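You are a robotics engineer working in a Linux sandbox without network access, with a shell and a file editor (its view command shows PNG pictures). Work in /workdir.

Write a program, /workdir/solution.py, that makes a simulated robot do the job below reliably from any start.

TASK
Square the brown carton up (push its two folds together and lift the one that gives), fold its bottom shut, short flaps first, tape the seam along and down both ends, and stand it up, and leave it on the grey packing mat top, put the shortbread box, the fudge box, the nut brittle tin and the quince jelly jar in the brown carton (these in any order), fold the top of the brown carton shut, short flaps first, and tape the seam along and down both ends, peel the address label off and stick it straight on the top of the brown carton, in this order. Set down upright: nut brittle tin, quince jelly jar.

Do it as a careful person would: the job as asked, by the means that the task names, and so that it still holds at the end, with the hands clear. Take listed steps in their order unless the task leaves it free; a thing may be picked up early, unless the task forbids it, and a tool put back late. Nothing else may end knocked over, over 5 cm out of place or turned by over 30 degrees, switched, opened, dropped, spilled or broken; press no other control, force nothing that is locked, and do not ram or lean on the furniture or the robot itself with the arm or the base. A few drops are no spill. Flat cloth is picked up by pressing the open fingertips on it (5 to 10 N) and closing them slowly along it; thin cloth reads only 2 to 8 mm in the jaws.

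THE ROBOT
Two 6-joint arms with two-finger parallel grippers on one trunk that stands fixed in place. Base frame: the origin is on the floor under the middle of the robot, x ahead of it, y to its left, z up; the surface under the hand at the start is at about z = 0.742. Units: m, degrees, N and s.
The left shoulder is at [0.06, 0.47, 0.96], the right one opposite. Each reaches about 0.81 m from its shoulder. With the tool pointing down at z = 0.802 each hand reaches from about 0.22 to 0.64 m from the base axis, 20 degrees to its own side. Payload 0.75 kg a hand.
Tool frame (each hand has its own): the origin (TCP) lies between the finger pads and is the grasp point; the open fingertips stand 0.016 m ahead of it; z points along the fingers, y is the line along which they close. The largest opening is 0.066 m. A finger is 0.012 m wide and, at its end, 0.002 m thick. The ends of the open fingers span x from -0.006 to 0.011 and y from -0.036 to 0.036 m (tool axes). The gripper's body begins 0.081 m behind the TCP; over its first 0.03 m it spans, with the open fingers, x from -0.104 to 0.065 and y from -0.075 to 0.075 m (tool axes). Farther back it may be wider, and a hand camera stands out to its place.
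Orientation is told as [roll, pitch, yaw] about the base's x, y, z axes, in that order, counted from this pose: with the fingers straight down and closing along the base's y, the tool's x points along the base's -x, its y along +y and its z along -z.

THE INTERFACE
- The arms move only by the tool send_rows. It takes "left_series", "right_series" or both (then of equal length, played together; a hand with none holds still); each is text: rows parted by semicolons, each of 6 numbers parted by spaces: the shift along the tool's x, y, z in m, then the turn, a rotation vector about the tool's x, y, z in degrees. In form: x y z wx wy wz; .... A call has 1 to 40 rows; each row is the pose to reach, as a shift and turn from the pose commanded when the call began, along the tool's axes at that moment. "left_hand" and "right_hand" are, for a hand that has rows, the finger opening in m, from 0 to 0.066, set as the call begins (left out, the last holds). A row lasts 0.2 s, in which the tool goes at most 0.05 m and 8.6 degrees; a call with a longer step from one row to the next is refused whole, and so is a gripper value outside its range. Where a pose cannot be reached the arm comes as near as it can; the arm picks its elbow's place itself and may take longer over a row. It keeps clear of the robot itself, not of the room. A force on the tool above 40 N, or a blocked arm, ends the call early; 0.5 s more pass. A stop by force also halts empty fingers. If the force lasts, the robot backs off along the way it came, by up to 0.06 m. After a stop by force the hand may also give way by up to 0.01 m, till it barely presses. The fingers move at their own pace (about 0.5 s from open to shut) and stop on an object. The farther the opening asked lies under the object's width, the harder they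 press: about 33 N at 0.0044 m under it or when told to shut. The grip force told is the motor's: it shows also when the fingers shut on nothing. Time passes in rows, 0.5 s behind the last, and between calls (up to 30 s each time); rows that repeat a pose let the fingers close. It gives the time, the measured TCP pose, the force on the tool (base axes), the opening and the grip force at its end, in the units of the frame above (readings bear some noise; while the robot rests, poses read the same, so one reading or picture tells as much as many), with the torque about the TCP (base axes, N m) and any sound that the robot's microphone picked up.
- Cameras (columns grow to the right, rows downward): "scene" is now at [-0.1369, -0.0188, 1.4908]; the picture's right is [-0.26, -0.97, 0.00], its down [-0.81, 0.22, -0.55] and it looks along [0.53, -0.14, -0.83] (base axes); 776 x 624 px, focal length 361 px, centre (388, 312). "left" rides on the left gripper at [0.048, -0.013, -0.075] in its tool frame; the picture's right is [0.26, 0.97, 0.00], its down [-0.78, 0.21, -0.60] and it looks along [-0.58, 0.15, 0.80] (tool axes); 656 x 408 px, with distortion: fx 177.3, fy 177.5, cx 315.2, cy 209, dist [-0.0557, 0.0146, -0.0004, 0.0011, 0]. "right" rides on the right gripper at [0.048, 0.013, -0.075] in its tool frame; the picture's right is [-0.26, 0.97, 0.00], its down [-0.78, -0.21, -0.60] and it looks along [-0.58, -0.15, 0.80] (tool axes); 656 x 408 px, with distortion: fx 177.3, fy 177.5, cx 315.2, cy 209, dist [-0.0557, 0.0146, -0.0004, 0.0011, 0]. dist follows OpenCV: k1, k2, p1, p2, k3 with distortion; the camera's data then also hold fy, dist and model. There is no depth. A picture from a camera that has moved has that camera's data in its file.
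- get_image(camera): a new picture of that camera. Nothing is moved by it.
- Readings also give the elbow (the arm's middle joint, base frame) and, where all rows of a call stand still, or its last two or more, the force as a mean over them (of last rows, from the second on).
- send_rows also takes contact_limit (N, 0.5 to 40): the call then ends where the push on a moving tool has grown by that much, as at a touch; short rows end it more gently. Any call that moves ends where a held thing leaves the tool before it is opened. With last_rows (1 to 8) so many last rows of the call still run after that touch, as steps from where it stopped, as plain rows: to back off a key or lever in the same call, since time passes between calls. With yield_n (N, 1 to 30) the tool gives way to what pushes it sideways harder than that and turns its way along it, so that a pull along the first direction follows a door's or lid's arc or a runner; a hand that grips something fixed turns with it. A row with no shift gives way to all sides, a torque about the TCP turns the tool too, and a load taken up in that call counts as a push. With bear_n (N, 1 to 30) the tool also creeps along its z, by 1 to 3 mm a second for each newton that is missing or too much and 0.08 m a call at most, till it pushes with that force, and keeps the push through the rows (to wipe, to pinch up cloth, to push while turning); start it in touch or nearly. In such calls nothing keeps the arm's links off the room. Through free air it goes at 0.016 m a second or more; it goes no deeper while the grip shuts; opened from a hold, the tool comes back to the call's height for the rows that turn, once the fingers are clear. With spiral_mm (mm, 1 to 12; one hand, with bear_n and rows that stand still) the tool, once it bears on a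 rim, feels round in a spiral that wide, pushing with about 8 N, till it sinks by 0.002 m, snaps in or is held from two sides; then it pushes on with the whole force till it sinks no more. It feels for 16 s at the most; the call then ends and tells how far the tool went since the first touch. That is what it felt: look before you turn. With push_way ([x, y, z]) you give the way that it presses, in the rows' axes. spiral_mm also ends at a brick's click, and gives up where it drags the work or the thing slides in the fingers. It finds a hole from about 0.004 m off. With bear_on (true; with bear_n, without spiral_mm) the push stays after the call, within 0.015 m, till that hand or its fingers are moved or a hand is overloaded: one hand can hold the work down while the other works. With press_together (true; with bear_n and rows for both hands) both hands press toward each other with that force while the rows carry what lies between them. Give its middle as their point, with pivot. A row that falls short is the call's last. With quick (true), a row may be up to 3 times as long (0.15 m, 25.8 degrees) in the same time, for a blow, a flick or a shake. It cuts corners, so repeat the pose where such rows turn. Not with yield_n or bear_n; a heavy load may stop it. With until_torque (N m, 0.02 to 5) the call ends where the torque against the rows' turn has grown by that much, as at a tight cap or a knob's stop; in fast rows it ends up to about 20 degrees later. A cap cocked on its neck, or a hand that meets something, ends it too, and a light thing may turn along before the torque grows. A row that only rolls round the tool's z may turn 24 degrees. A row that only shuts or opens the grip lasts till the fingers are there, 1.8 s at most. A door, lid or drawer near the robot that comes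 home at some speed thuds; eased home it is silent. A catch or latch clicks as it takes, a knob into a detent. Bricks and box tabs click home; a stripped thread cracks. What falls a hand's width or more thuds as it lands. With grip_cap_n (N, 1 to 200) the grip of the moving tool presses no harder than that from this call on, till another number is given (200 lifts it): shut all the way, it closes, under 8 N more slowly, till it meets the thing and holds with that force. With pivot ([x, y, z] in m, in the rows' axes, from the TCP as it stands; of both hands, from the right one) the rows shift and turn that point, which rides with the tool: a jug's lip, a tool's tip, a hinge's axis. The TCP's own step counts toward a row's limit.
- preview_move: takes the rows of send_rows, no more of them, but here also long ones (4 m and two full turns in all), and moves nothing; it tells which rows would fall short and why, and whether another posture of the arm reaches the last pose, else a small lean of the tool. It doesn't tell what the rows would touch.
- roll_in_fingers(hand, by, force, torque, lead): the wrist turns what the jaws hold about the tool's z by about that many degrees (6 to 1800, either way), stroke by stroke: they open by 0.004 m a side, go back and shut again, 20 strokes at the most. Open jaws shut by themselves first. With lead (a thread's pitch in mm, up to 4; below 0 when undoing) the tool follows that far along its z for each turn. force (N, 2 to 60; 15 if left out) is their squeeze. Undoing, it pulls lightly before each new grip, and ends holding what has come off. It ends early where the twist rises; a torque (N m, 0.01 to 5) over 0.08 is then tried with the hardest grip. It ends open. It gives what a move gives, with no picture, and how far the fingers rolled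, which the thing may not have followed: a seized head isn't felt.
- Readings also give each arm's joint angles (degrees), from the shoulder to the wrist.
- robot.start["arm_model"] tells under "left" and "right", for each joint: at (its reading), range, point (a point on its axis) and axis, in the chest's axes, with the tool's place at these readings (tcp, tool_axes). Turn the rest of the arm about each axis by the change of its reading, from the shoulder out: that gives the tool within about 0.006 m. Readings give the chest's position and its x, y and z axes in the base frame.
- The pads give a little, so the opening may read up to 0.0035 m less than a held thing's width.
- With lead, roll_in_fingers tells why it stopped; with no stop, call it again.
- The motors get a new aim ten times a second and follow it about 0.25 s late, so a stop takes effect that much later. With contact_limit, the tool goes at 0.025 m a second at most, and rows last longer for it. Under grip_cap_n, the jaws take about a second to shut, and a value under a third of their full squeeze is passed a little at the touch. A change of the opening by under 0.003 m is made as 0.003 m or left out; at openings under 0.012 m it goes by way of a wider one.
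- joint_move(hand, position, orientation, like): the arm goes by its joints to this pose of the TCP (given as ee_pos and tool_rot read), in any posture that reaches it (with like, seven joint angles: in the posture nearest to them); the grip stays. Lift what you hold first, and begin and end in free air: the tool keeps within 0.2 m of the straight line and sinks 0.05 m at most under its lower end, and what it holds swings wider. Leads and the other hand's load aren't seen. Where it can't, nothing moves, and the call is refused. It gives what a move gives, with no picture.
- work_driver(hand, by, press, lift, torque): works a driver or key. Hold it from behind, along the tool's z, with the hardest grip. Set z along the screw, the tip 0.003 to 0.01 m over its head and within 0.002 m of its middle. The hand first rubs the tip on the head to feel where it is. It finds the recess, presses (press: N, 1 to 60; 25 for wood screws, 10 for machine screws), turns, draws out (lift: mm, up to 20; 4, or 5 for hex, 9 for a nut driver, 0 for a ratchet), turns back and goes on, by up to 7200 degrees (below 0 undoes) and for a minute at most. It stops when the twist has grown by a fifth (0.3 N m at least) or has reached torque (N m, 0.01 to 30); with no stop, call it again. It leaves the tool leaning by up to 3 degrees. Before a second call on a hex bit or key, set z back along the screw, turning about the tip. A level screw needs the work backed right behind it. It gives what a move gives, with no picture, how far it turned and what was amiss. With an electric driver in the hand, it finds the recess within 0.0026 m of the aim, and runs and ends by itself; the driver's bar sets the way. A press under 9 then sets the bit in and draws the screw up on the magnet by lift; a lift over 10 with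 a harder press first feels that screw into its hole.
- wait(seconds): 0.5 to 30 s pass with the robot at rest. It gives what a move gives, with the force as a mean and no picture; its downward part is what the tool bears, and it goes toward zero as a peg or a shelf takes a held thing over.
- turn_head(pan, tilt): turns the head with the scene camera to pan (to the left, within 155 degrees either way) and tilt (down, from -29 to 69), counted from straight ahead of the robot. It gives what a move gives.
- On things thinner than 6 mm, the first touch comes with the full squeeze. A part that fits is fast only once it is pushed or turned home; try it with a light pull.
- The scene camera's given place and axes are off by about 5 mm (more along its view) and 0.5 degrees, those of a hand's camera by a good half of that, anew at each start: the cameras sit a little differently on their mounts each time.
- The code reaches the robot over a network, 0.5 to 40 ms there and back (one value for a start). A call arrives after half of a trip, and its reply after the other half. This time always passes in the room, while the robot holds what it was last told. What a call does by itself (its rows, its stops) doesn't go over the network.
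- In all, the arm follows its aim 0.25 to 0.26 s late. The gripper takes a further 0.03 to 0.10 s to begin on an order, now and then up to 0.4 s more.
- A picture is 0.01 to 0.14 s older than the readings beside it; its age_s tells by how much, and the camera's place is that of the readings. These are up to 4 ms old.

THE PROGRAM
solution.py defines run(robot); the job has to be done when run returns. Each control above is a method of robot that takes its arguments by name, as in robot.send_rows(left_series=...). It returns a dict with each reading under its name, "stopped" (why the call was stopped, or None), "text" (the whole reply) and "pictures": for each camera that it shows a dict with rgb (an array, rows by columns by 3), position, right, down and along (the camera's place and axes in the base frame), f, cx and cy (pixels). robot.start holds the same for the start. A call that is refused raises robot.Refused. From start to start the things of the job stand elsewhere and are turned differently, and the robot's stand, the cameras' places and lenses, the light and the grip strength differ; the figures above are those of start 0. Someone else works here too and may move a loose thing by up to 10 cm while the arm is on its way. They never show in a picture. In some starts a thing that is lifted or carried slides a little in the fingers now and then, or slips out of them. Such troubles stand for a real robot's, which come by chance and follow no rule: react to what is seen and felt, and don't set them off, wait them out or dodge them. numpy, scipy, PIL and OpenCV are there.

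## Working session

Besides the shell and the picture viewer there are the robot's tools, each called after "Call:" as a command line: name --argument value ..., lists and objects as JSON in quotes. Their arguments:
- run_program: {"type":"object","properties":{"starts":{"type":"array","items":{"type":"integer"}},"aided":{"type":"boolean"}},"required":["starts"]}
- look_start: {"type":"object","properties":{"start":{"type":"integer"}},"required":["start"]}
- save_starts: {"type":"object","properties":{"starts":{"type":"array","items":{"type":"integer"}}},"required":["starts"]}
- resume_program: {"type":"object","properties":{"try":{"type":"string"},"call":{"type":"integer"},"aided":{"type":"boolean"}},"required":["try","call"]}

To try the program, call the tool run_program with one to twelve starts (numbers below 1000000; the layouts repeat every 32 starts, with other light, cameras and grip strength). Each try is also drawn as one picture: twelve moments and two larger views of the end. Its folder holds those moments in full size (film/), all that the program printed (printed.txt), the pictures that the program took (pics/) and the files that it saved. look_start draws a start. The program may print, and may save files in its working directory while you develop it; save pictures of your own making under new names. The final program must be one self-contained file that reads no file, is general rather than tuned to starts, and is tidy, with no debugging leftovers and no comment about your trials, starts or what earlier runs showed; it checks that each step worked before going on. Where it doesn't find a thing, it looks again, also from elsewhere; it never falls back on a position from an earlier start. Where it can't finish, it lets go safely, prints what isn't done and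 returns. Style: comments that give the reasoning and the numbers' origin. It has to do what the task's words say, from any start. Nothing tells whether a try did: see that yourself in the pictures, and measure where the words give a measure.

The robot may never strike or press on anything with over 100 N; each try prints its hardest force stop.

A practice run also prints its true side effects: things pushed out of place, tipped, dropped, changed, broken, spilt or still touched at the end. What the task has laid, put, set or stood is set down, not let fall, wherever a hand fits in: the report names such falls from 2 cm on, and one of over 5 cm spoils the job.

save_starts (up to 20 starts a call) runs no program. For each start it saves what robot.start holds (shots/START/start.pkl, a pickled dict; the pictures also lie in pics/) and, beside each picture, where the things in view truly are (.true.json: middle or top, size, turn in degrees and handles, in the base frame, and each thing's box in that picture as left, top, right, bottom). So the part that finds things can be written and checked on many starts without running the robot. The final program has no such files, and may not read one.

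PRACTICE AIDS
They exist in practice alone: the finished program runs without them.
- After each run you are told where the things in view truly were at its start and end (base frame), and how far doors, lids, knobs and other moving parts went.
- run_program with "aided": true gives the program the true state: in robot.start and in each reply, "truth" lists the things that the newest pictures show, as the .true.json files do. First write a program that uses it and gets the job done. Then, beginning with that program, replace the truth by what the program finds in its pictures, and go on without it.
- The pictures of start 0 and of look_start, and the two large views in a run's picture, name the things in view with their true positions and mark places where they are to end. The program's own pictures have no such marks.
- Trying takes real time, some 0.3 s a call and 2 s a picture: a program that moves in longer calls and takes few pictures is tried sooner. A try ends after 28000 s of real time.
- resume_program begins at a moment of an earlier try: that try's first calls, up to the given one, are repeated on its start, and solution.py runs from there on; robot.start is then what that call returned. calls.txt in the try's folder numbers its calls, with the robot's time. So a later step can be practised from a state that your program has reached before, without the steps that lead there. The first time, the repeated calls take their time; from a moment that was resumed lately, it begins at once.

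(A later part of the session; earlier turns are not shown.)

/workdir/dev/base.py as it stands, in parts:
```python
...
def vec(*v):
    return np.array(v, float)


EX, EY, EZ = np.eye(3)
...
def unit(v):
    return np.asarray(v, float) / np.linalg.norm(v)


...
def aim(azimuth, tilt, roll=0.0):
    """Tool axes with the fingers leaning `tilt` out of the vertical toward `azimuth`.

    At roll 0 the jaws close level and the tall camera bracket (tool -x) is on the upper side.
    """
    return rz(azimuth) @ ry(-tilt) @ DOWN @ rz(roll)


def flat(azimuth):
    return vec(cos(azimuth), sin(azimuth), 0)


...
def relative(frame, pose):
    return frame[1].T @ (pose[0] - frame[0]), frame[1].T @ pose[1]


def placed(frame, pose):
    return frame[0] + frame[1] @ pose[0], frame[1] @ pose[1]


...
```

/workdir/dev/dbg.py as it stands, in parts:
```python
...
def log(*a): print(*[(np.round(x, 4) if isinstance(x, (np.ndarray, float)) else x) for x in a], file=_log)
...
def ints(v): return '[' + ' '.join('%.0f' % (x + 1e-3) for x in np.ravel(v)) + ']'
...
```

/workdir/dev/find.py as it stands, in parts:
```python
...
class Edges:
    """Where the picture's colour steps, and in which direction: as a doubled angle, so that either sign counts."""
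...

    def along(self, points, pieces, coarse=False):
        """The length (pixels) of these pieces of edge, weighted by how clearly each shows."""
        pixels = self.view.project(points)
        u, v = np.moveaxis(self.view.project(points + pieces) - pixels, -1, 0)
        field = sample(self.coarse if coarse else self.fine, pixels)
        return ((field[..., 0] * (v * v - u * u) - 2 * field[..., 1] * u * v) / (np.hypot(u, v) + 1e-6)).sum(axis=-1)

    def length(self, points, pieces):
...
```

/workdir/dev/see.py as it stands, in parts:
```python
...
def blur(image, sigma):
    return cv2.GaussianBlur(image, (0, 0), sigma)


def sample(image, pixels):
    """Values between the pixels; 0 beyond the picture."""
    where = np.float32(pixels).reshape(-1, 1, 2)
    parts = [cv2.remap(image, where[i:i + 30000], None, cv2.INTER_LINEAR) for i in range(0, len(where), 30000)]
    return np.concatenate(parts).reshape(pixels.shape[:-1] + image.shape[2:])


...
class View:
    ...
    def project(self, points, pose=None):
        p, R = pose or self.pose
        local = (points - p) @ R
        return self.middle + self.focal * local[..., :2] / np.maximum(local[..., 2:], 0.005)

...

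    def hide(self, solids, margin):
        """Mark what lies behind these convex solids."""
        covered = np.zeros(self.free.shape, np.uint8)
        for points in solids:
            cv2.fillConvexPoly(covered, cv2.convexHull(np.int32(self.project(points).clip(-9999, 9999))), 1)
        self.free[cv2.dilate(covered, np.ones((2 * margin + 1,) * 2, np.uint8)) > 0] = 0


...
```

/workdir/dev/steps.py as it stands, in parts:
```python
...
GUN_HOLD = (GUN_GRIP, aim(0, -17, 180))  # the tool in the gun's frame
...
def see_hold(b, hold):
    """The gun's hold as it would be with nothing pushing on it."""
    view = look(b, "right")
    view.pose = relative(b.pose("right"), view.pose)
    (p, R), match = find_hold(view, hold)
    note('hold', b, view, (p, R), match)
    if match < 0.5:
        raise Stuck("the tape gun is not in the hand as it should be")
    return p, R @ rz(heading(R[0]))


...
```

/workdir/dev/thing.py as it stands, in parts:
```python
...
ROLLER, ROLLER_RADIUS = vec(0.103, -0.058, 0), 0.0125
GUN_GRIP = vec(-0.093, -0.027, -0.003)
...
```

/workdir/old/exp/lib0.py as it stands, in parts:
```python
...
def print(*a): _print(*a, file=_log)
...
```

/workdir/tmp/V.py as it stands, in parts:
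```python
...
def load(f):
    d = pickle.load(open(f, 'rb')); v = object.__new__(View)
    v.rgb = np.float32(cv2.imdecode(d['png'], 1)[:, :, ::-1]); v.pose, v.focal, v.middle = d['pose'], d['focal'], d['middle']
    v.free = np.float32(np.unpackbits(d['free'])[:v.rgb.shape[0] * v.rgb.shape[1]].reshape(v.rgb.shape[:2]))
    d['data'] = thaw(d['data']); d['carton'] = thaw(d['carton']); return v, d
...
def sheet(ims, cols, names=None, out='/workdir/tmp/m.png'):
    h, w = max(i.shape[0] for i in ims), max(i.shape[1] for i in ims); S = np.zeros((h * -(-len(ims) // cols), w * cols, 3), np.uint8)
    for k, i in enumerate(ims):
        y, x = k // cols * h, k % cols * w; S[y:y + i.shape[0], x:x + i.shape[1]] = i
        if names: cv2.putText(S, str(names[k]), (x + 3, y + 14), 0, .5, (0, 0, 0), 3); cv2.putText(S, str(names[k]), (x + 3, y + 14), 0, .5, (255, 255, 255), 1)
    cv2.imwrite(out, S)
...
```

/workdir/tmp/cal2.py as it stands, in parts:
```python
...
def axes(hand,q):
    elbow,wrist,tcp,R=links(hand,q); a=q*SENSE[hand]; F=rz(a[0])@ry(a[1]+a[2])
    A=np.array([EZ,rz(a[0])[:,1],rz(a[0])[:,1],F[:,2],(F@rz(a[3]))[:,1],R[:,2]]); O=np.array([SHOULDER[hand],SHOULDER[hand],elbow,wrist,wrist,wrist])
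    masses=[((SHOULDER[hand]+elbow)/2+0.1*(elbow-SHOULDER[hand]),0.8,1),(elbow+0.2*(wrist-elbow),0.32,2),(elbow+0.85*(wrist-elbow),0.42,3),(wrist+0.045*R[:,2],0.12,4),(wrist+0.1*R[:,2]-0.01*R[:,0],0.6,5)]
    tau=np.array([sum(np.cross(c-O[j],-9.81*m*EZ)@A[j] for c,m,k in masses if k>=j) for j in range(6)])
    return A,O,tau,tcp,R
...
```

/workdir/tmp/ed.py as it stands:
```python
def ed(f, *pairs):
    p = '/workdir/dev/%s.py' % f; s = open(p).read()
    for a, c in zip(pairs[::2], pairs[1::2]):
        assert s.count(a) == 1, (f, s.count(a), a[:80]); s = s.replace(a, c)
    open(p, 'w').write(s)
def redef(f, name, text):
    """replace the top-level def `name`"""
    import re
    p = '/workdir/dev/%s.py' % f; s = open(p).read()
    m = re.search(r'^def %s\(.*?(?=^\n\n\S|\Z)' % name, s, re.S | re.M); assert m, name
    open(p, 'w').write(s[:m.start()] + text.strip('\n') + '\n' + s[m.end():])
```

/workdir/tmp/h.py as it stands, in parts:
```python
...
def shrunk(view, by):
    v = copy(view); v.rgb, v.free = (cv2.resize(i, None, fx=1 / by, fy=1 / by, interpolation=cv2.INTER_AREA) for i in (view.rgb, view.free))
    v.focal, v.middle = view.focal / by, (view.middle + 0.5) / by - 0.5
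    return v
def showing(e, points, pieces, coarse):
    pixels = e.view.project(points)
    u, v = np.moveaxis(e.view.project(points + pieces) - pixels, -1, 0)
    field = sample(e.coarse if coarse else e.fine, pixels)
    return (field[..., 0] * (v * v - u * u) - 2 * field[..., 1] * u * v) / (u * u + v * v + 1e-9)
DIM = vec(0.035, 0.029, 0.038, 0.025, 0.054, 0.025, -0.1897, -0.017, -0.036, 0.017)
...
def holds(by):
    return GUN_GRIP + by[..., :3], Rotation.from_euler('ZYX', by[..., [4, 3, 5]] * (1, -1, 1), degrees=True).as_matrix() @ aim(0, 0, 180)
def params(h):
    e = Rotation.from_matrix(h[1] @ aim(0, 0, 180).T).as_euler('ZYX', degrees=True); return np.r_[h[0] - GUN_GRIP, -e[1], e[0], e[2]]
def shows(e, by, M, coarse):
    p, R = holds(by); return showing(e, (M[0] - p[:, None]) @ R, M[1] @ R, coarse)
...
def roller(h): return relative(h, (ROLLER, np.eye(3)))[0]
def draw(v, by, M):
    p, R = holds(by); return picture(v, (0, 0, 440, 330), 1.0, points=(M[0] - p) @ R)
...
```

View /workdir/tmp/m.png

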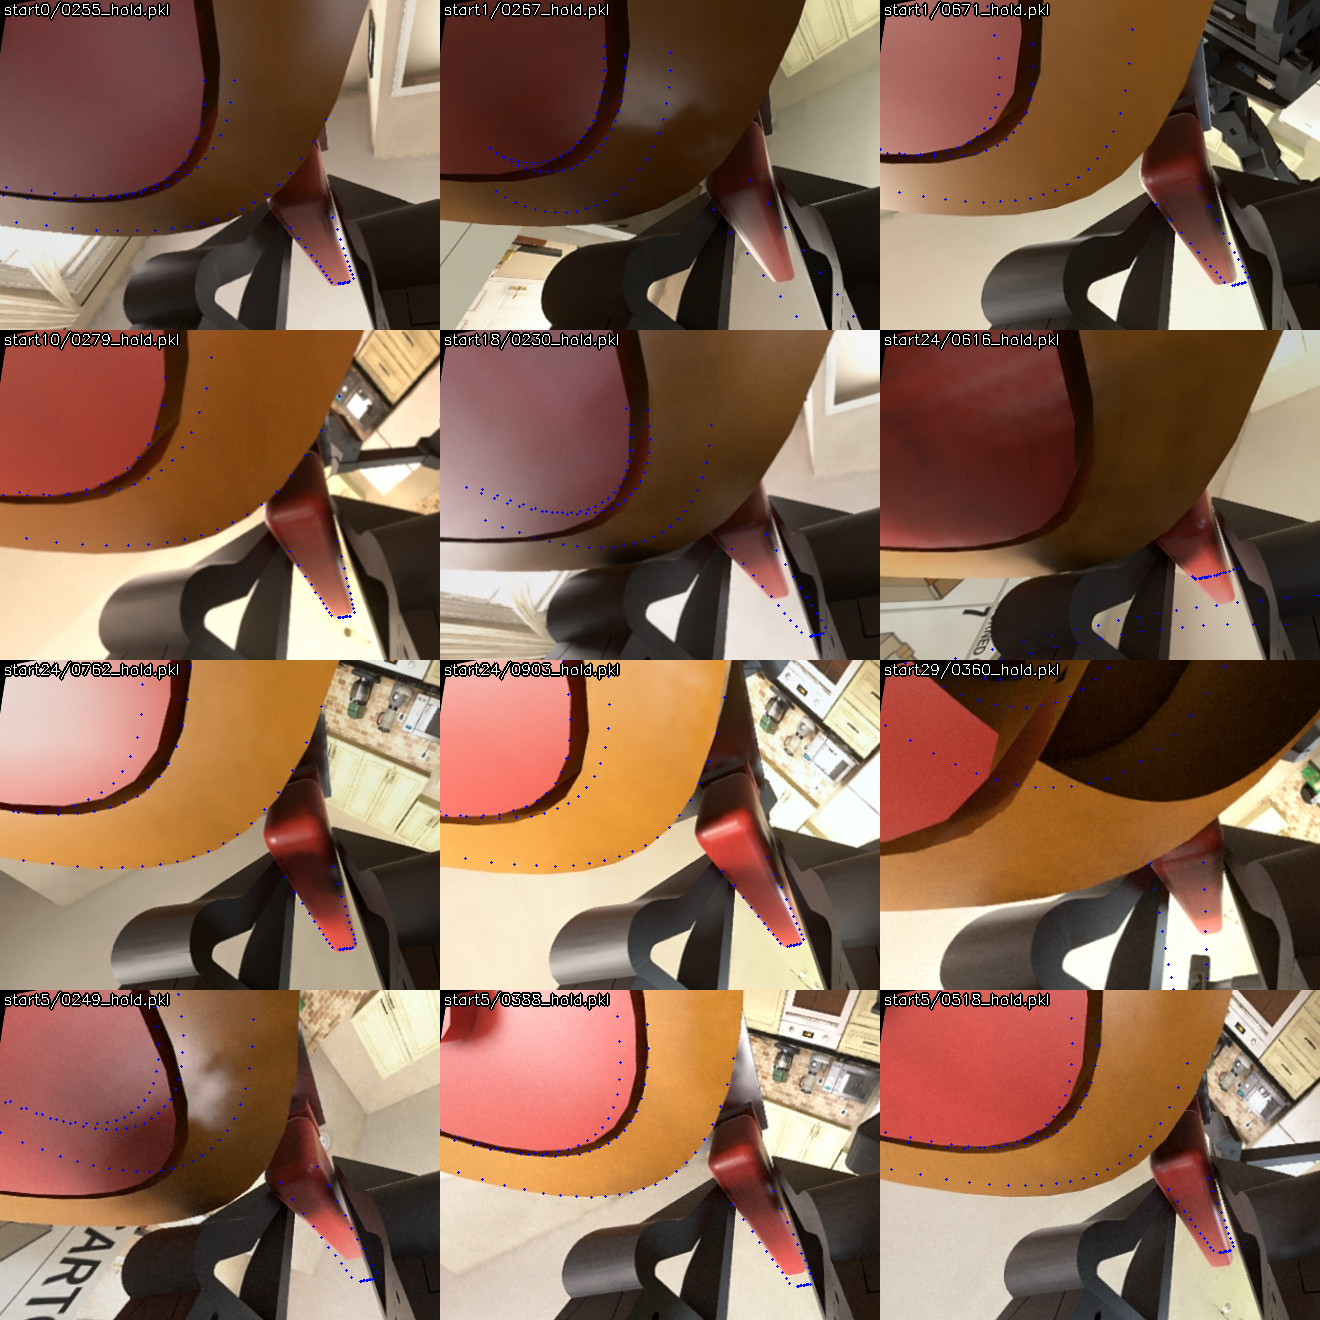

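```bash
cd /workdir; cat > tmp/h2.py <<'E'
exec(open('/workdir/tmp/h.py').read().split("if __name__ == '__main__':\n    fs = sorted")[0])
fs = sorted(glob.glob('runs/077_*/views/*_hold.pkl')); data = []
def comp(mask, seed):
    n, lab = cv2.connectedComponents(np.uint8(cv2.morphologyEx(np.uint8(mask), cv2.MORPH_OPEN, np.ones((3, 3))))); l = lab[seed[1], seed[0]]
    return None if l == 0 else lab == l
def contour(m):
    c = max(cv2.findContours(np.uint8(m), cv2.RETR_EXTERNAL, cv2.CHAIN_APPROX_NONE)[0], key=len)[:, 0].astype(float); return c
for f in fs[::3]:
    v, d = load(f); hold, match, true = d['data']
    if match < 0.9 or true is None: continue
    r, g, b = np.moveaxis(np.log(blur(v.rgb, 0.7) + 8), 2, 0)
    hub = comp((r - g > 0.4) & (g - b < 0.2) & (v.rgb[..., 0] > 130), (40, 60))
    if hub is None: continue
    c1 = contour(hub); x = int(c1[:, 0].max()) + 50
    roll = comp((g - b > 0.45) & (r - g > 0.2) & (v.rgb[..., 0] > 130), (x, 40))
    if roll is None or roll[:, 30].sum() < 20: continue
    c2 = contour(roll); ok = lambda c: c[(c[:, 0] > 25) & (c[:, 1] > 10)]
    c1, c2 = ok(c1), ok(c2); dist = cdist(c2, c1).min(axis=1)
    # tail of the handle
    hm = comp((r - g > 0.3) & (g - b < 0.25) & (v.rgb[..., 0] > 90), tuple(np.int32(v.project(relative(true, (vec(-0.165, -0.0265, 0.017), np.eye(3)))[0]))))
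    if hm is None: continue
    c3 = contour(hm); y = c3[:, 1].max(); c3 = c3[c3[:, 1] > y - 30]
    data.append((f, v, params(true), c1[::12], c2[dist < 32][::12], c2[dist > 40][::12], c3[::3]))
print(len(data), [d[0][9:17] for d in data])
def res(x, parts=False):
    D = x[:10]; out = []
    for k, (f, v, t, *cs) in enumerate(data):
        by = x[10 + 6 * k:16 + 6 * k]; cam = placed(holds(by), v.pose); o = []
        for c, (r, z) in zip(cs, D[:6].reshape(3, 2)):
            px = v.project(r * RING + z * EZ, cam); o.append(seg(c, px))
        o.append(seg(cs[3], v.project(np.array([(-0.1, D[7], D[9]), (D[6], D[7], D[9]), (D[6], D[8], D[9]), (-0.1, D[8], D[9])]), cam)))
        o += [(by - t) / vec(0.003, 0.002, 0.003, 1.5, 1.5, 1) * 1.5]; out.append(o)
    return out if parts else np.concatenate([np.concatenate(o) for o in out] + [(D - DIM) / 0.01])
RING = np.array([flat(a) for a in np.linspace(100, 275, 60)])
def seg(c, px):
    a, d = px[:-1], np.diff(px, axis=0); t = (((c[:, None] - a) * d).sum(-1) / (d * d).sum(-1)).clip(0, 1); w = c[:, None] - a - t[..., None] * d
    dist = np.linalg.norm(w, axis=-1); i = dist.argmin(1); n = np.arange(len(c)); return dist[n, i] * np.sign(np.cross(d[i], w[n, i]))
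data = data[::max(1, len(data) // 16)]
x0 = np.r_[DIM, np.concatenate([d[2] for d in data])]; sc = np.r_[[0.001] * 10, [0.001, 0.001, 0.001, 1, 1, 1] * len(data)]
fit = least_squares(res, x0, x_scale=sc, loss='soft_l1', f_scale=1.5, max_nfev=40); D = fit.x[:10]; print((1000 * D).round(1))
ims = []
for k, (dd, o) in enumerate(zip(data, res(fit.x, True))):
    by = fit.x[10 + 6 * k:16 + 6 * k]; print(dd[0][9:], ((by - dd[2]) * (1000, 1000, 1000, 1, 1, 1)).round(1), (by * (1000, 1000, 1000, 1, 1, 1)).round(1), [round(float(np.median(np.abs(a))), 1) for a in o[:4]])
E
time python3 tmp/h2.py 2>&1 | grep -v Deprec
```

```text
  dist = np.linalg.norm(w, axis=-1); i = dist.argmin(1); n = np.arange(len(c)); return dist[n, i] * np.sign(np.cross(d[i], w[n, i]))
35 ['start0/v', 'start0/v', 'start0/v', 'start0/v', 'start10/', 'start24/', 'start24/', 'start24/', 'start24/', 'start24/', 'start24/', 'start24/', 'start24/', 'start24/', 'start24/', 'start24/', 'start24/', 'start24/', 'start24/', 'start5/v', 'start5/v', 'start5/v', 'start5/v', 'start5/v', 'start5/v', 'start5/v', 'start5/v', 'start5/v', 'start5/v', 'start5/v', 'start5/v', 'start5/v', 'start5/v', 'start5/v', 'start5/v']
[  35.4   25.3   37.5   25.4   52.9   25.3 -194.   -16.5  -34.2   14.1]
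start0/views/0298_hold.pkl [ 1.5 -1.   1.8 -1.2  0.2  0. ] [ -0.4   1.8   1.5 -10.   -6.8  -1.3] [0.4, 0.6, 0.5, 0.5]
start0/views/0312_hold.pkl [ 1.7 -7.7 12.5  4.1 -4.5 -9.6] [-1.3 -5.  11.3 -4.8 -3.8 -9. ] [0.7, 2.2, 9.0, 0.4]
start10/views/0279_hold.pkl [ -2.3  -7.4  17.2  11.   -7.7 -28.4] [ -4.2  -5.6  16.3  -6.1  -7.3 -29.6] [8.4, 10.2, 28.7, 0.7]
start24/views/0309_hold.pkl [-0.2 -0.8 -0.2  0.1  0.7  1. ] [ -2.1   0.9  -1.4 -20.2   0.6  -0.1] [0.4, 1.0, 0.5, 0.3]
start24/views/0321_hold.pkl [ 0.  -0.6 -0.8  0.   0.5  0.5] [ -3.1   0.9  -1.6 -18.    6.7   1.1] [0.5, 0.5, 0.5, 0.3]
start24/views/0658_hold.pkl [ 0.7 -0.8 -0.  -0.2  0.5  0.3] [ -1.7   0.6  -1.  -12.6   0.4   0.1] [0.7, 0.5, 0.6, 0.5]
start24/views/0670_hold.pkl [ 0.8 -0.4 -0.5 -0.3  0.3  0.4] [ -3.5   0.3  -1.3 -10.9   7.4   0.8] [0.5, 0.6, 0.3, 0.5]
start24/views/0790_hold.pkl [ 0.3 -1.1 -0.9 -0.3  0.8  0.6] [ -2.6   0.8  -1.9 -12.9   0.4  -0.2] [0.5, 0.6, 0.5, 0.4]
start24/views/0909_hold.pkl [ 0.9 -1.3 -0.9 -0.4  0.5  0.2] [ -3.7   0.6  -0.6 -13.6   0.8  -0.1] [0.6, 0.6, 0.6, 0.4]
start24/views/0921_hold.pkl [ 0.4 -1.1 -0.3 -0.4  0.4  0.2] [ -5.4   0.1  -0.4 -11.5   8.    1. ] [0.5, 0.7, 0.4, 0.3]
start5/views/0267_hold.pkl [-0.1  1.2 -1.5 -0.2 -0.3  0.7] [ -0.9   1.4   4.6 -18.4  -5.5   0.1] [0.7, 0.5, 0.4, 1.0]
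start5/views/0289_hold.pkl [ 0.8  1.9  0.  -0.7  0.4 -0.2] [ -1.2   0.6   5.5 -23.8   0.8   0. ] [0.3, 0.3, 0.8, 0.3]
start5/views/0414_hold.pkl [-0.7  1.7 -0.8 -0.1  0.1  0.5] [  3.2   1.2   6.9 -22.1   7.    1.5] [0.7, 0.5, 0.5, 0.2]
start5/views/0498_hold.pkl [-0.7  1.2 -1.6 -0.4 -0.3  0.3] [  0.3   1.6   4.9 -19.   -5.2   0.5] [0.8, 0.5, 0.8, 1.4]
start5/views/0512_hold.pkl [ 0.7  1.8 -0.5 -0.3  0.7 -0.2] [  0.4   0.5   5.7 -18.2  -5.3  -0.5] [0.4, 0.4, 0.6, 0.4]
start5/views/0526_hold.pkl [-0.   1.4  0.7 -0.1 -0.9 -1.9] [ -1.8   0.1   6.6 -15.6   6.9  -0.1] [0.6, 0.5, 1.5, 0.5]
start5/views/0910_hold.pkl [-0.5  1.4 -0.3 -0.5  0.5  0.8] [  2.2   0.9   3.4 -19.7   0.8   0.5] [0.6, 0.7, 0.8, 0.4]
start5/views/0922_hold.pkl [-1.3  1.3 -0.2 -0.3 -0.4 -0. ] [  0.9   0.6   2.6 -18.7   6.7   1.3] [0.5, 0.3, 0.3, 0.2]
real	0m38.620s
user	0m42.333s
sys	0m0.281s
```

```bash
cd /workdir; cat > tmp/h3.py <<'E'
exec(open('/workdir/tmp/h.py').read().split("if __name__ == '__main__':\n    fs = sorted")[0])
ring = np.array([flat(a) for a in np.linspace(150, 250, 16)])
corners = np.array([(-0.09, -0.0165, 0.014), (-0.194, -0.0165, 0.014), (-0.194, -0.0342, 0.014), (-0.09, -0.0342, 0.014)])
M = (np.vstack([r * ring + 0.0253 * EZ for r in (0.0354, 0.0375, 0.0529)] + [np.linspace(a, b, 10)[1:-1] for a, b in zip(corners, corners[1:])]),
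     0.0003 * np.vstack([np.cross(EZ, ring)] * 3 + [np.tile(unit(b - a), (8, 1)) for a, b in zip(corners, corners[1:])]))
SP = vec(0.004, 0.0008, 0.004, 6, 5, 0.6)
def evolve(view, start, N=int(os.environ.get('N', 400)), stages=((6, True, 12), (3, True, 10), (1, True, 10), (1, False, 8))):
    view.free[:] = 1; rng = np.random.default_rng(0); by = start + SP * rng.normal(size=(N, 6)); E = {k: Edges(shrunk(view, k)) for k in {s[0] for s in stages}}
    def score(by): return shows(E[k], by, M, coarse).mean(axis=1) / scale - 0.004 * (((by - start) / SP) ** 2).sum(axis=1)
    for k, coarse, rounds in stages:
        scale = 0.1 if coarse else 0.3; s = score(by)
        for _ in range(rounds):
            a, b, c = rng.integers(N, size=(3, N)); new = by[a] + rng.uniform(0, 0.8, (N, 1)) * (by[b] - by[c]) + 0.01 * SP * rng.normal(size=(N, 6))
            by, s = np.vstack([by, new]), np.r_[s, score(new)]; o = np.argsort(-s)[:N]; by, s = by[o], s[o]
    return by[0], shows(E[1], by[:1], M, False)[0]
fs = sorted(glob.glob('runs/077_*/views/*_hold.pkl')); ims = []; names = []; errs = []; step = int(sys.argv[1]); t0 = time.time()
for f in fs[::step] + [f for f in fs if 'start14' in f or 'start8' in f]:
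    v, d = load(f); hold, match, true = d['data']
    if true is None: continue
    by, sh = evolve(v, vec(0, 0.0008, 0, -18, 0, 0)); h = holds(by); e = 1000 * h[1] @ (roller(h) - roller(true)); errs.append(np.r_[e, sh.mean()])
    if np.abs(e).max() > 7 or sh.mean() < 0.2:
        print(f[9:], (by * (1000, 1000, 1000, 1, 1, 1)).round(1), 'true', (params(true) * (1000, 1000, 1000, 1, 1, 1)).round(0), 'err', ints(e), [round(float(x.mean()), 2) for x in np.split(sh, (16, 32, 48, 56, 64))])
        ims.append(draw(v, by, M)); names.append(f[9:].replace('views/', ''))
errs = np.array(errs); print(len(errs), 'median', np.median(errs, axis=0), 'mad', np.median(np.abs(errs - np.median(errs, axis=0)), axis=0), (time.time() - t0) / len(errs))
if ims: sheet(ims[:9], 3, names)
E
python3 tmp/h3.py 6
```

```text
start1/views/0679_hold.pkl [ -2.7   3.1  -1.3 -17.   -1.    0.8] true [ -4.   4.  -1. -17.   1.  -0.] err [0 9 2] [0.18, 0.25, 0.37, 0.4, 0.46, 0.21]
start29/views/0684_hold.pkl [  7.6   2.5  -2.5 -21.4   0.    0.6] true [-12.   2.  -3. -20.  -2.   0.] err [-20 -5 6] [0.15, 0.03, 0.09, 0.37, 0.44, 0.32]
start29/views/0696_hold.pkl [  7.1   0.6  -3.1 -19.9  -0.3  -0.9] true [-11.   2.  -5. -18.  -1.  -1.] err [-19 -2 5] [0.15, -0.01, 0.13, 0.4, 0.49, 0.17]
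start29/views/0710_hold.pkl [  7.4  -0.4  -1.8 -22.7  -3.3   0.1] true [-10.   3.  -5. -21.  -4.   2.] err [-18 -1 1] [-0.01, 0.2, 0.11, 0.42, 0.42, 0.35]
start29/views/0724_hold.pkl [  1.6   1.3  -3.4 -21.5   7.    0.4] true [-12.   3.  -5. -20.   7.   0.] err [-14 2 3] [0.04, -0.01, 0.14, 0.42, 0.42, 0.33]
82 median [-0.9629 -0.3261  0.7118  0.2992] mad [0.7894 1.1569 0.9221 0.0279] 0.16480040259477569
```

```bash
cd /workdir; sed -i 's/^SP = vec(0.004,/SP = vec(0.008,/' tmp/h3.py; N=500 python3 tmp/h3.py 2 | cut -c1-220; ./lg 29 '#669 st' 34 150
```

```text
start1/views/0679_hold.pkl [ -2.7   3.1  -1.2 -17.1  -1.1   0.7] true [ -4.   4.  -1. -17.   1.  -0.] err [1 9 2] [0.18, 0.24, 0.36, 0.41, 0.45, 0.22]
start29/views/0360_hold.pkl [ 11.9   3.1  -3.8 -26.3   5.2   0.1] true [ -4.   4.  -5. -25.   5.  -2.] err [-16 1 6] [0.14, 0.05, 0.12, 0.37, 0.38, 0.37]
start29/views/0664_hold.pkl [ 11.    1.3  -2.9 -27.7   1.9   0.3] true [ -8.  -1.  -2. -26.  -1.  -3.] err [-20 -9 8] [0.17, 0.09, 0.03, 0.42, 0.45, 0.27]
start29/views/0672_hold.pkl [ 16.6   1.1  -0.4 -24.3   0.4  -0.2] true [ -8.   2.  -3. -24.  -0.   1.] err [-25 -2 -3] [0.08, 0.15, 0.07, 0.32, 0.42, 0.34]
start29/views/0676_hold.pkl [ 16.    1.2  -1.9 -25.2  -4.6   0. ] true [-10.   3.  -4. -24.  -7.   1.] err [-27 -9 3] [0.16, 0.07, 0.04, 0.33, 0.43, 0.16]
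start29/views/0680_hold.pkl [ 18.2   1.5  -2.  -23.3  -6.3   0.3] true [-10.   2.  -4. -22.  -9.   0.] err [-30 -8 3] [0.26, 0.04, 0.05, 0.36, 0.46, 0.1]
start29/views/0684_hold.pkl [  8.    1.8  -2.2 -21.3  -0.1   0.5] true [-12.   2.  -3. -20.  -2.   0.] err [-21 -4 6] [0.15, 0.05, 0.09, 0.37, 0.45, 0.27]
start29/views/0688_hold.pkl [  8.7   1.   -1.6 -20.6  -0.3  -0.3] true [-11.   3.  -4. -19.  -1.  -1.] err [-20 -1 2] [0.11, 0.02, 0.13, 0.41, 0.49, 0.18]
start29/views/0692_hold.pkl [  6.7   2.2  -3.3 -20.2   0.8  -1.3] true [-11.   3.  -4. -18.  -1.   1.] err [-19 -7 7] [0.17, -0.01, 0.15, 0.43, 0.51, 0.16]
start29/views/0696_hold.pkl [  7.2   0.5  -2.8 -19.9  -0.4  -1.1] true [-11.   2.  -5. -18.  -1.  -1.] err [-19 -2 5] [0.14, -0.0, 0.14, 0.41, 0.48, 0.18]
start29/views/0702_hold.pkl [ 10.   -0.2  -0.9 -21.2  -1.2  -0.7] true [-11.   2.  -5. -20.  -1.   2.] err [-22 -1 -1] [0.13, 0.02, 0.2, 0.42, 0.47, 0.11]
start29/views/0706_hold.pkl [  8.   -1.1  -0.8 -22.3  -3.1  -0.8] true [-11.   2.  -5. -22.  -2.   2.] err [-19 2 -3] [-0.05, 0.22, 0.14, 0.47, 0.45, 0.26]
start29/views/0710_hold.pkl [  7.4  -0.6  -1.7 -22.7  -3.4  -0.1] true [-10.   3.  -5. -21.  -4.   2.] err [-18 -1 1] [-0.02, 0.2, 0.11, 0.43, 0.41, 0.35]
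start29/views/0716_hold.pkl [ 10.5  -0.3  -0.2 -22.5  -0.    0.4] true [-10.   3.  -5. -22.   0.   1.] err [-20 4 -3] [0.14, 0.03, 0.12, 0.35, 0.36, 0.41]
start29/views/0720_hold.pkl [  9.3   0.3  -2.1 -22.8   1.    0.3] true [-11.   3.  -6. -22.   1.   1.] err [-20 3 -0] [0.14, 0.02, 0.11, 0.35, 0.46, 0.35]
start29/views/0724_hold.pkl [  4.5   0.8  -2.  -21.1   6.6   0.2] true [-12.   3.  -5. -20.   7.   0.] err [-17 4 -0] [0.02, 0.12, 0.02, 0.37, 0.42, 0.3]
start29/views/0728_hold.pkl [  5.7   0.5  -1.7 -20.5   6.7   0.1] true [-12.   3.  -5. -20.   8.   0.] err [-18 5 -3] [0.06, 0.1, 0.04, 0.36, 0.38, 0.28]
start14/views/0312_hold.pkl [ -0.8   2.   -0.7 -17.4  -0.8  -0.4] true [ -5.   2.  -0. -18.  -1.  -3.] err [-3 3 0] [0.16, -0.01, 0.25, 0.41, 0.49, 0.08]
231 median [-0.8587 -0.1702  0.9476  0.3003] mad [0.6913 1.1501 0.9287 0.0267] 0.19778525984132445
== runs/077_start29
#669 st [-166 50 105 0 0] [-163 -12 44 106 4] [-162 -9 42 105 2] m.69 F[10 3 -7] 
#672 st [-138 -50 118 0 0] [-139 -2 -49 118 1] [-137 2 -50 118 -1] m.82 F[-6 -2 -1] 
#674 st [-126 -50 118 4 1] [-130 -0 -51 116 -0] [-129 -1 -53 115 -1] m.79 F[12 -0 -10] 
#676 st [-126 -50 118 8 2] [-112 14 -49 116 -2] [-128 -1 -57 110 0] m.71 F[11 -1 -10] rip, snap, rip
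#678 st [-126 -35 118 8 2] [-128 -8 -43 109 4] [-127 -3 -44 109 2] m.79 F[9 0 -10] snap, rip
#680 st [-126 -20 118 8 2] [-126 -6 -26 111 4] [-128 1 -28 110 1] m.85 F[12 -1 -9] rip
#682 st [-126 -5 118 8 2] [-129 2 -15 110 2] [-129 8 -16 109 -0] m.85 F[6 -2 -8] 
#684 st [-130 4 116 0 0] [-135 8 -1 114 0] [-131 10 0 115 -1] m.82 F[-6 -2 -2] 
#686 st [-120 19 105 0 0] [-127 -1 17 103 1] [-120 -3 17 105 -0] m.70 F[8 2 -8] 
#688 st [-106 19 62 0 0] [-107 2 20 62 -1] [-102 -6 15 63 -0] m.61 F[6 3 -7] 
#690 st [-106 13 62 1 -6] [-107 11 22 59 -3] [-102 -13 13 61 2] m.69 F[6 3 -2] rip
#692 st [-106 13 62 1 -10] [-106 8 22 59 -2] [-99 -18 13 61 4] m.69 F[5 1 2] 
#694 st [-81 13 62 1 -10] [-92 -10 22 57 2] [-79 -28 13 61 5] m.74 F[6 2 2] 
#696 st [-55 13 62 1 -10] [-58 -30 16 61 7] [-53 -28 13 62 5] m.75 F[5 3 2] 
#698 st [-30 13 62 1 -10] [-36 -6 18 59 1] [-29 -16 13 60 3] m.70 F[2 -1 5] 
#702 st [0 13 57 1 -10] [1 -13 16 55 2] [5 -14 12 56 2] m.81 F[4 3 -0] snap
#704 st [30 13 52 1 -10] [27 -14 15 49 2] [29 -13 13 49 2] m.82 F[1 -1 6] rip
#706 st [60 13 47 1 -10] [59 -6 14 44 0] [60 -4 12 44 -0] m.81 F[1 -1 6] rip, rip
#708 st [85 13 43 1 -10] [84 -10 12 40 1] [85 -5 12 39 -0] m.79 F[0 -2 6] rip
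#710 st [108 13 40 1 -10] [108 -5 12 37 1] [109 0 13 37 -0] m.78 F[-0 -3 4] rip
#712 pressed c[465 -113 794] yaw148 zt0 sk93 f[90 90 90 90 90 90 90 90] | l e[3 3 3] F[-1 0 17] w0 r e[4 0 2] F[-1 -2 4] w22
#714 st [114 17 36 0 0] [120 0 15 38 -0] [121 2 13 38 -1] m.87 F[-0 2 -10] 
#716 st [135 17 36 0 0] [140 -6 14 38 2] [140 -4 14 37 1] m.86 F[1 1 -10] 
#718 st [133 -6 36 0 0] [137 -3 -5 38 1] [136 -2 -6 37 1] m.87 F[-3 -3 -1] 
#720 st [127 -6 36 -4 0] [125 -5 -7 38 2] [126 -4 -10 38 1] m.88 F[-0 7 -9] 
#722 st [127 -8 36 -8 0] [125 -0 -19 44 1] [125 -4 -23 44 1] m.91 F[-1 7 -10] 
#724 st [127 -20 36 -8 -2] [126 -11 -39 46 4] [126 -17 -42 45 4] m.90 F[-1 2 -1] 
#726 st [127 -35 36 -8 -2] [126 -20 -54 46 5] [124 -20 -55 45 5] m.90 F[-1 2 -1] 
#728 st [127 -50 36 -8 -2] [126 -14 -68 46 5] [127 -15 -70 46 4] m.91 F[-5 -2 -0] 
#730 torn c[465 -113 794] yaw148 zt0 sk93 f[90 90 90 90 90 90 90 90] | l e[3 4 4] F[-1 -0 17] w0 r e[-3 0 4] F[1 6 -7] w23
#736 gun down c[466 -113 794] yaw148 zt0 sk93 f[90 90 90 90 90 90 90 90] | l e[3 2 7] F[6 -4 -1] w0 r e[0 -1 1] F[0 -0 6] w22
#741 SEE c[461 -113 794] yaw148 zt0 sk92 f[91 89 91 90 94 90 91 90] shown .29 err[2 -2 1 -0 -0] f[1 -1 1 0]
--- sub 10 call 742 t 1119 real 2817
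heard snap
```

View /workdir/tmp/m.png

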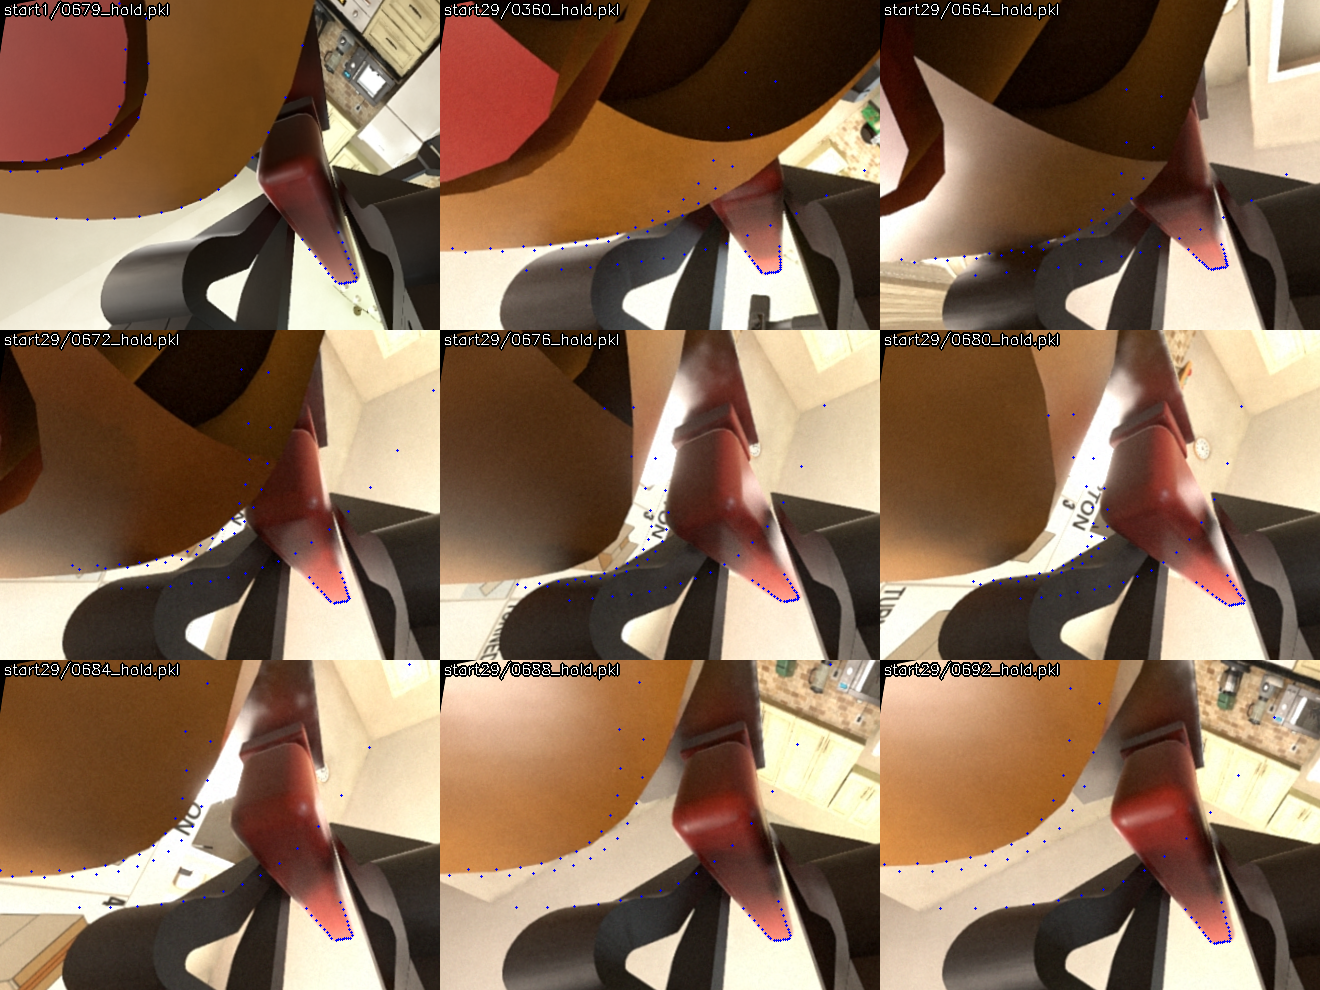

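```bash
cd /workdir; cat > tmp/p.py <<'E'
from ed import *
ed('see', '''    def hide(self, solids, margin):''', '''    def shrunk(self, by):
        view = copy(self)
        view.rgb, view.free = (cv2.resize(image, None, fx=1 / by, fy=1 / by, interpolation=cv2.INTER_AREA) for image in (self.rgb, self.free))
        view.focal, view.middle = self.focal / by, (self.middle + 0.5) / by - 0.5
        return view

    def hide(self, solids, margin):''')
ed('find', '''    def along(self, points, pieces, coarse=False):
        """The length (pixels) of these pieces of edge, weighted by how clearly each shows."""
        pixels = self.view.project(points)
        u, v = np.moveaxis(self.view.project(points + pieces) - pixels, -1, 0)
        field = sample(self.coarse if coarse else self.fine, pixels)
        return ((field[..., 0] * (v * v - u * u) - 2 * field[..., 1] * u * v) / (np.hypot(u, v) + 1e-6)).sum(axis=-1)
''', '''    def showing(self, points, pieces, coarse=False):
        """How clearly each piece of edge shows, and its length in pixels."""
        pixels = self.view.project(points)
        u, v = np.moveaxis(self.view.project(points + pieces) - pixels, -1, 0)
        field = sample(self.coarse if coarse else self.fine, pixels)
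        return (field[..., 0] * (v * v - u * u) - 2 * field[..., 1] * u * v) / (u * u + v * v + 1e-12), np.hypot(u, v)

    def along(self, points, pieces, coarse=False):
        """The length (pixels) of these pieces of edge, weighted by how clearly each shows."""
        return np.multiply(*self.showing(points, pieces, coarse)).sum(axis=-1)
''')
redef('thing', 'find_hold', '''def gun_close_up():
    """The edges that the holding hand's camera sees: two rings round the hub, the roll's rim and the handle's tail."""
    ring = np.array([flat(angle) for angle in np.linspace(150, 250, 16)])
    tail = np.array([(-0.09, -0.0165, 0.014), (-0.194, -0.0165, 0.014), (-0.194, -0.0342, 0.014), (-0.09, -0.0342, 0.014)])
    parts = [(radius * ring + 0.0253 * EZ, np.cross(EZ, ring)) for radius in (0.0354, 0.0375, 0.0529, 0.0529)]
    parts += [(np.linspace(a, b, 10)[1:-1], np.tile(unit(b - a), (8, 1))) for a, b in zip(tail, tail[1:])]
    points, along = (np.vstack(part) for part in zip(*parts))
    return points, 0.0003 * along


def find_hold(view, prior, count=500):
    """How the gun sits in the hand, and how clearly its edges show there; the view's pose is in tool axes.

    The narrow fingers let it slip, pivot about the jaws' line and rock between them. A millimetre moves
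    the roll by several pixels, so a crowd of guesses is bred, on a small picture first.
    """
    points, pieces = gun_close_up()
    random = np.random.default_rng(0)
    spread = vec(0.005, 0.0008, 0.004, 5, 6, 0.6)
    start = np.r_[prior[0], Rotation.from_matrix(prior[1] @ aim(0, 0, 180).T).as_euler("ZYX", degrees=True)] * (1, 0, 1, 0, 1, 0) + (0, -0.026, 0, 0, 0, 0)

    def holds(crowd):
        return crowd[..., :3], Rotation.from_euler("ZYX", crowd[..., 3:], degrees=True).as_matrix() @ aim(0, 0, 180)

    def look_at(crowd):
        p, R = holds(crowd)
        at = (points - p[:, None]) @ R
        return edges.showing(at, pieces @ R, coarse)[0].mean(axis=1), sample(edges.view.free, edges.view.project(at)).mean(axis=1)

    def score(crowd):
        # An edge in view that does not show counts against a guess.
        shown, in_view = look_at(crowd)
        return shown / (0.1 if coarse else 0.3) - 0.35 * in_view - 0.004 * (((crowd - start) / spread) ** 2).sum(axis=1)

    crowd = start + spread * random.normal(size=(count, 6))
    for shrink, coarse in ((6, True), (3, True), (1, True), (1, False)):
        edges = Edges(view.shrunk(shrink))
        scores = score(crowd)
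        for _ in range(10):
            a, b, c = crowd[random.integers(count, size=(3, count))]
            young = a + random.uniform(0, 0.8, (count, 1)) * (b - c) + 0.01 * spread * random.normal(size=(count, 6))
            crowd, scores = np.vstack([crowd, young]), np.r_[scores, score(young)]
            fittest = np.argsort(-scores)[:count]
            crowd, scores = crowd[fittest], scores[fittest]
    shown, in_view = look_at(crowd[:1])
    return holds(crowd[0]), shown[0] / max(0.5, in_view[0])
''')
E
cd tmp; python3 p.py; cd ..; cat > tmp/h4.py <<'E'
exec(open('/workdir/tmp/V.py').read().split("if __name__")[0])
def roller(h): return relative(h, (ROLLER, np.eye(3)))[0]
def params(h):
    e = Rotation.from_matrix(h[1] @ aim(0, 0, 180).T).as_euler('ZYX', degrees=True); return ints(np.r_[1000 * (h[0] - GUN_GRIP), -e[1], e[0], e[2]])
fs = sorted(glob.glob('runs/%s/views/*_hold.pkl' % sys.argv[1])); errs = []; t0 = time.time()
for f in fs[::int(sys.argv[2])]:
    v, d = load(f); hold, match, true = d['data']; v.free[:] = 1
    if true is None: continue
    h, sh = find_hold(v, GUN_HOLD); e = 1000 * h[1] @ (roller(h) - roller(true)); errs.append(np.r_[e, sh])
    if np.abs(e).max() > 7 or sh < 0.2: print(f[9:], params(h), 'true', params(true), 'err', ints(e), '%.2f' % sh)
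errs = np.array(errs); print(len(errs), 'median', np.median(errs, axis=0), 'mad', np.median(np.abs(errs - np.median(errs, axis=0)), axis=0), (time.time() - t0) / len(errs))
for f in sorted(glob.glob('runs/077_start1/views/*recheck*'))[:6]:
    v, d = load(f); v.free[:] = 1; v.pose = load(fs[0])[0].pose; print('no gun %.2f' % find_hold(v, GUN_HOLD)[1], end=' ')
E
python3 tmp/h4.py '077_*' 2
```

```text
start1/views/0679_hold.pkl [-3 3 -1 -17 -1 1] true [-4 4 -1 -17 1 -0] err [0 9 2] 0.38
224 median [-0.8038 -0.2089  0.9747  0.3712] mad [0.6415 0.9269 0.9118 0.015 ] 0.35552428130592617
no gun 0.08 no gun 0.18 no gun 0.12 no gun 0.14 no gun 0.09 no gun 0.10 
```

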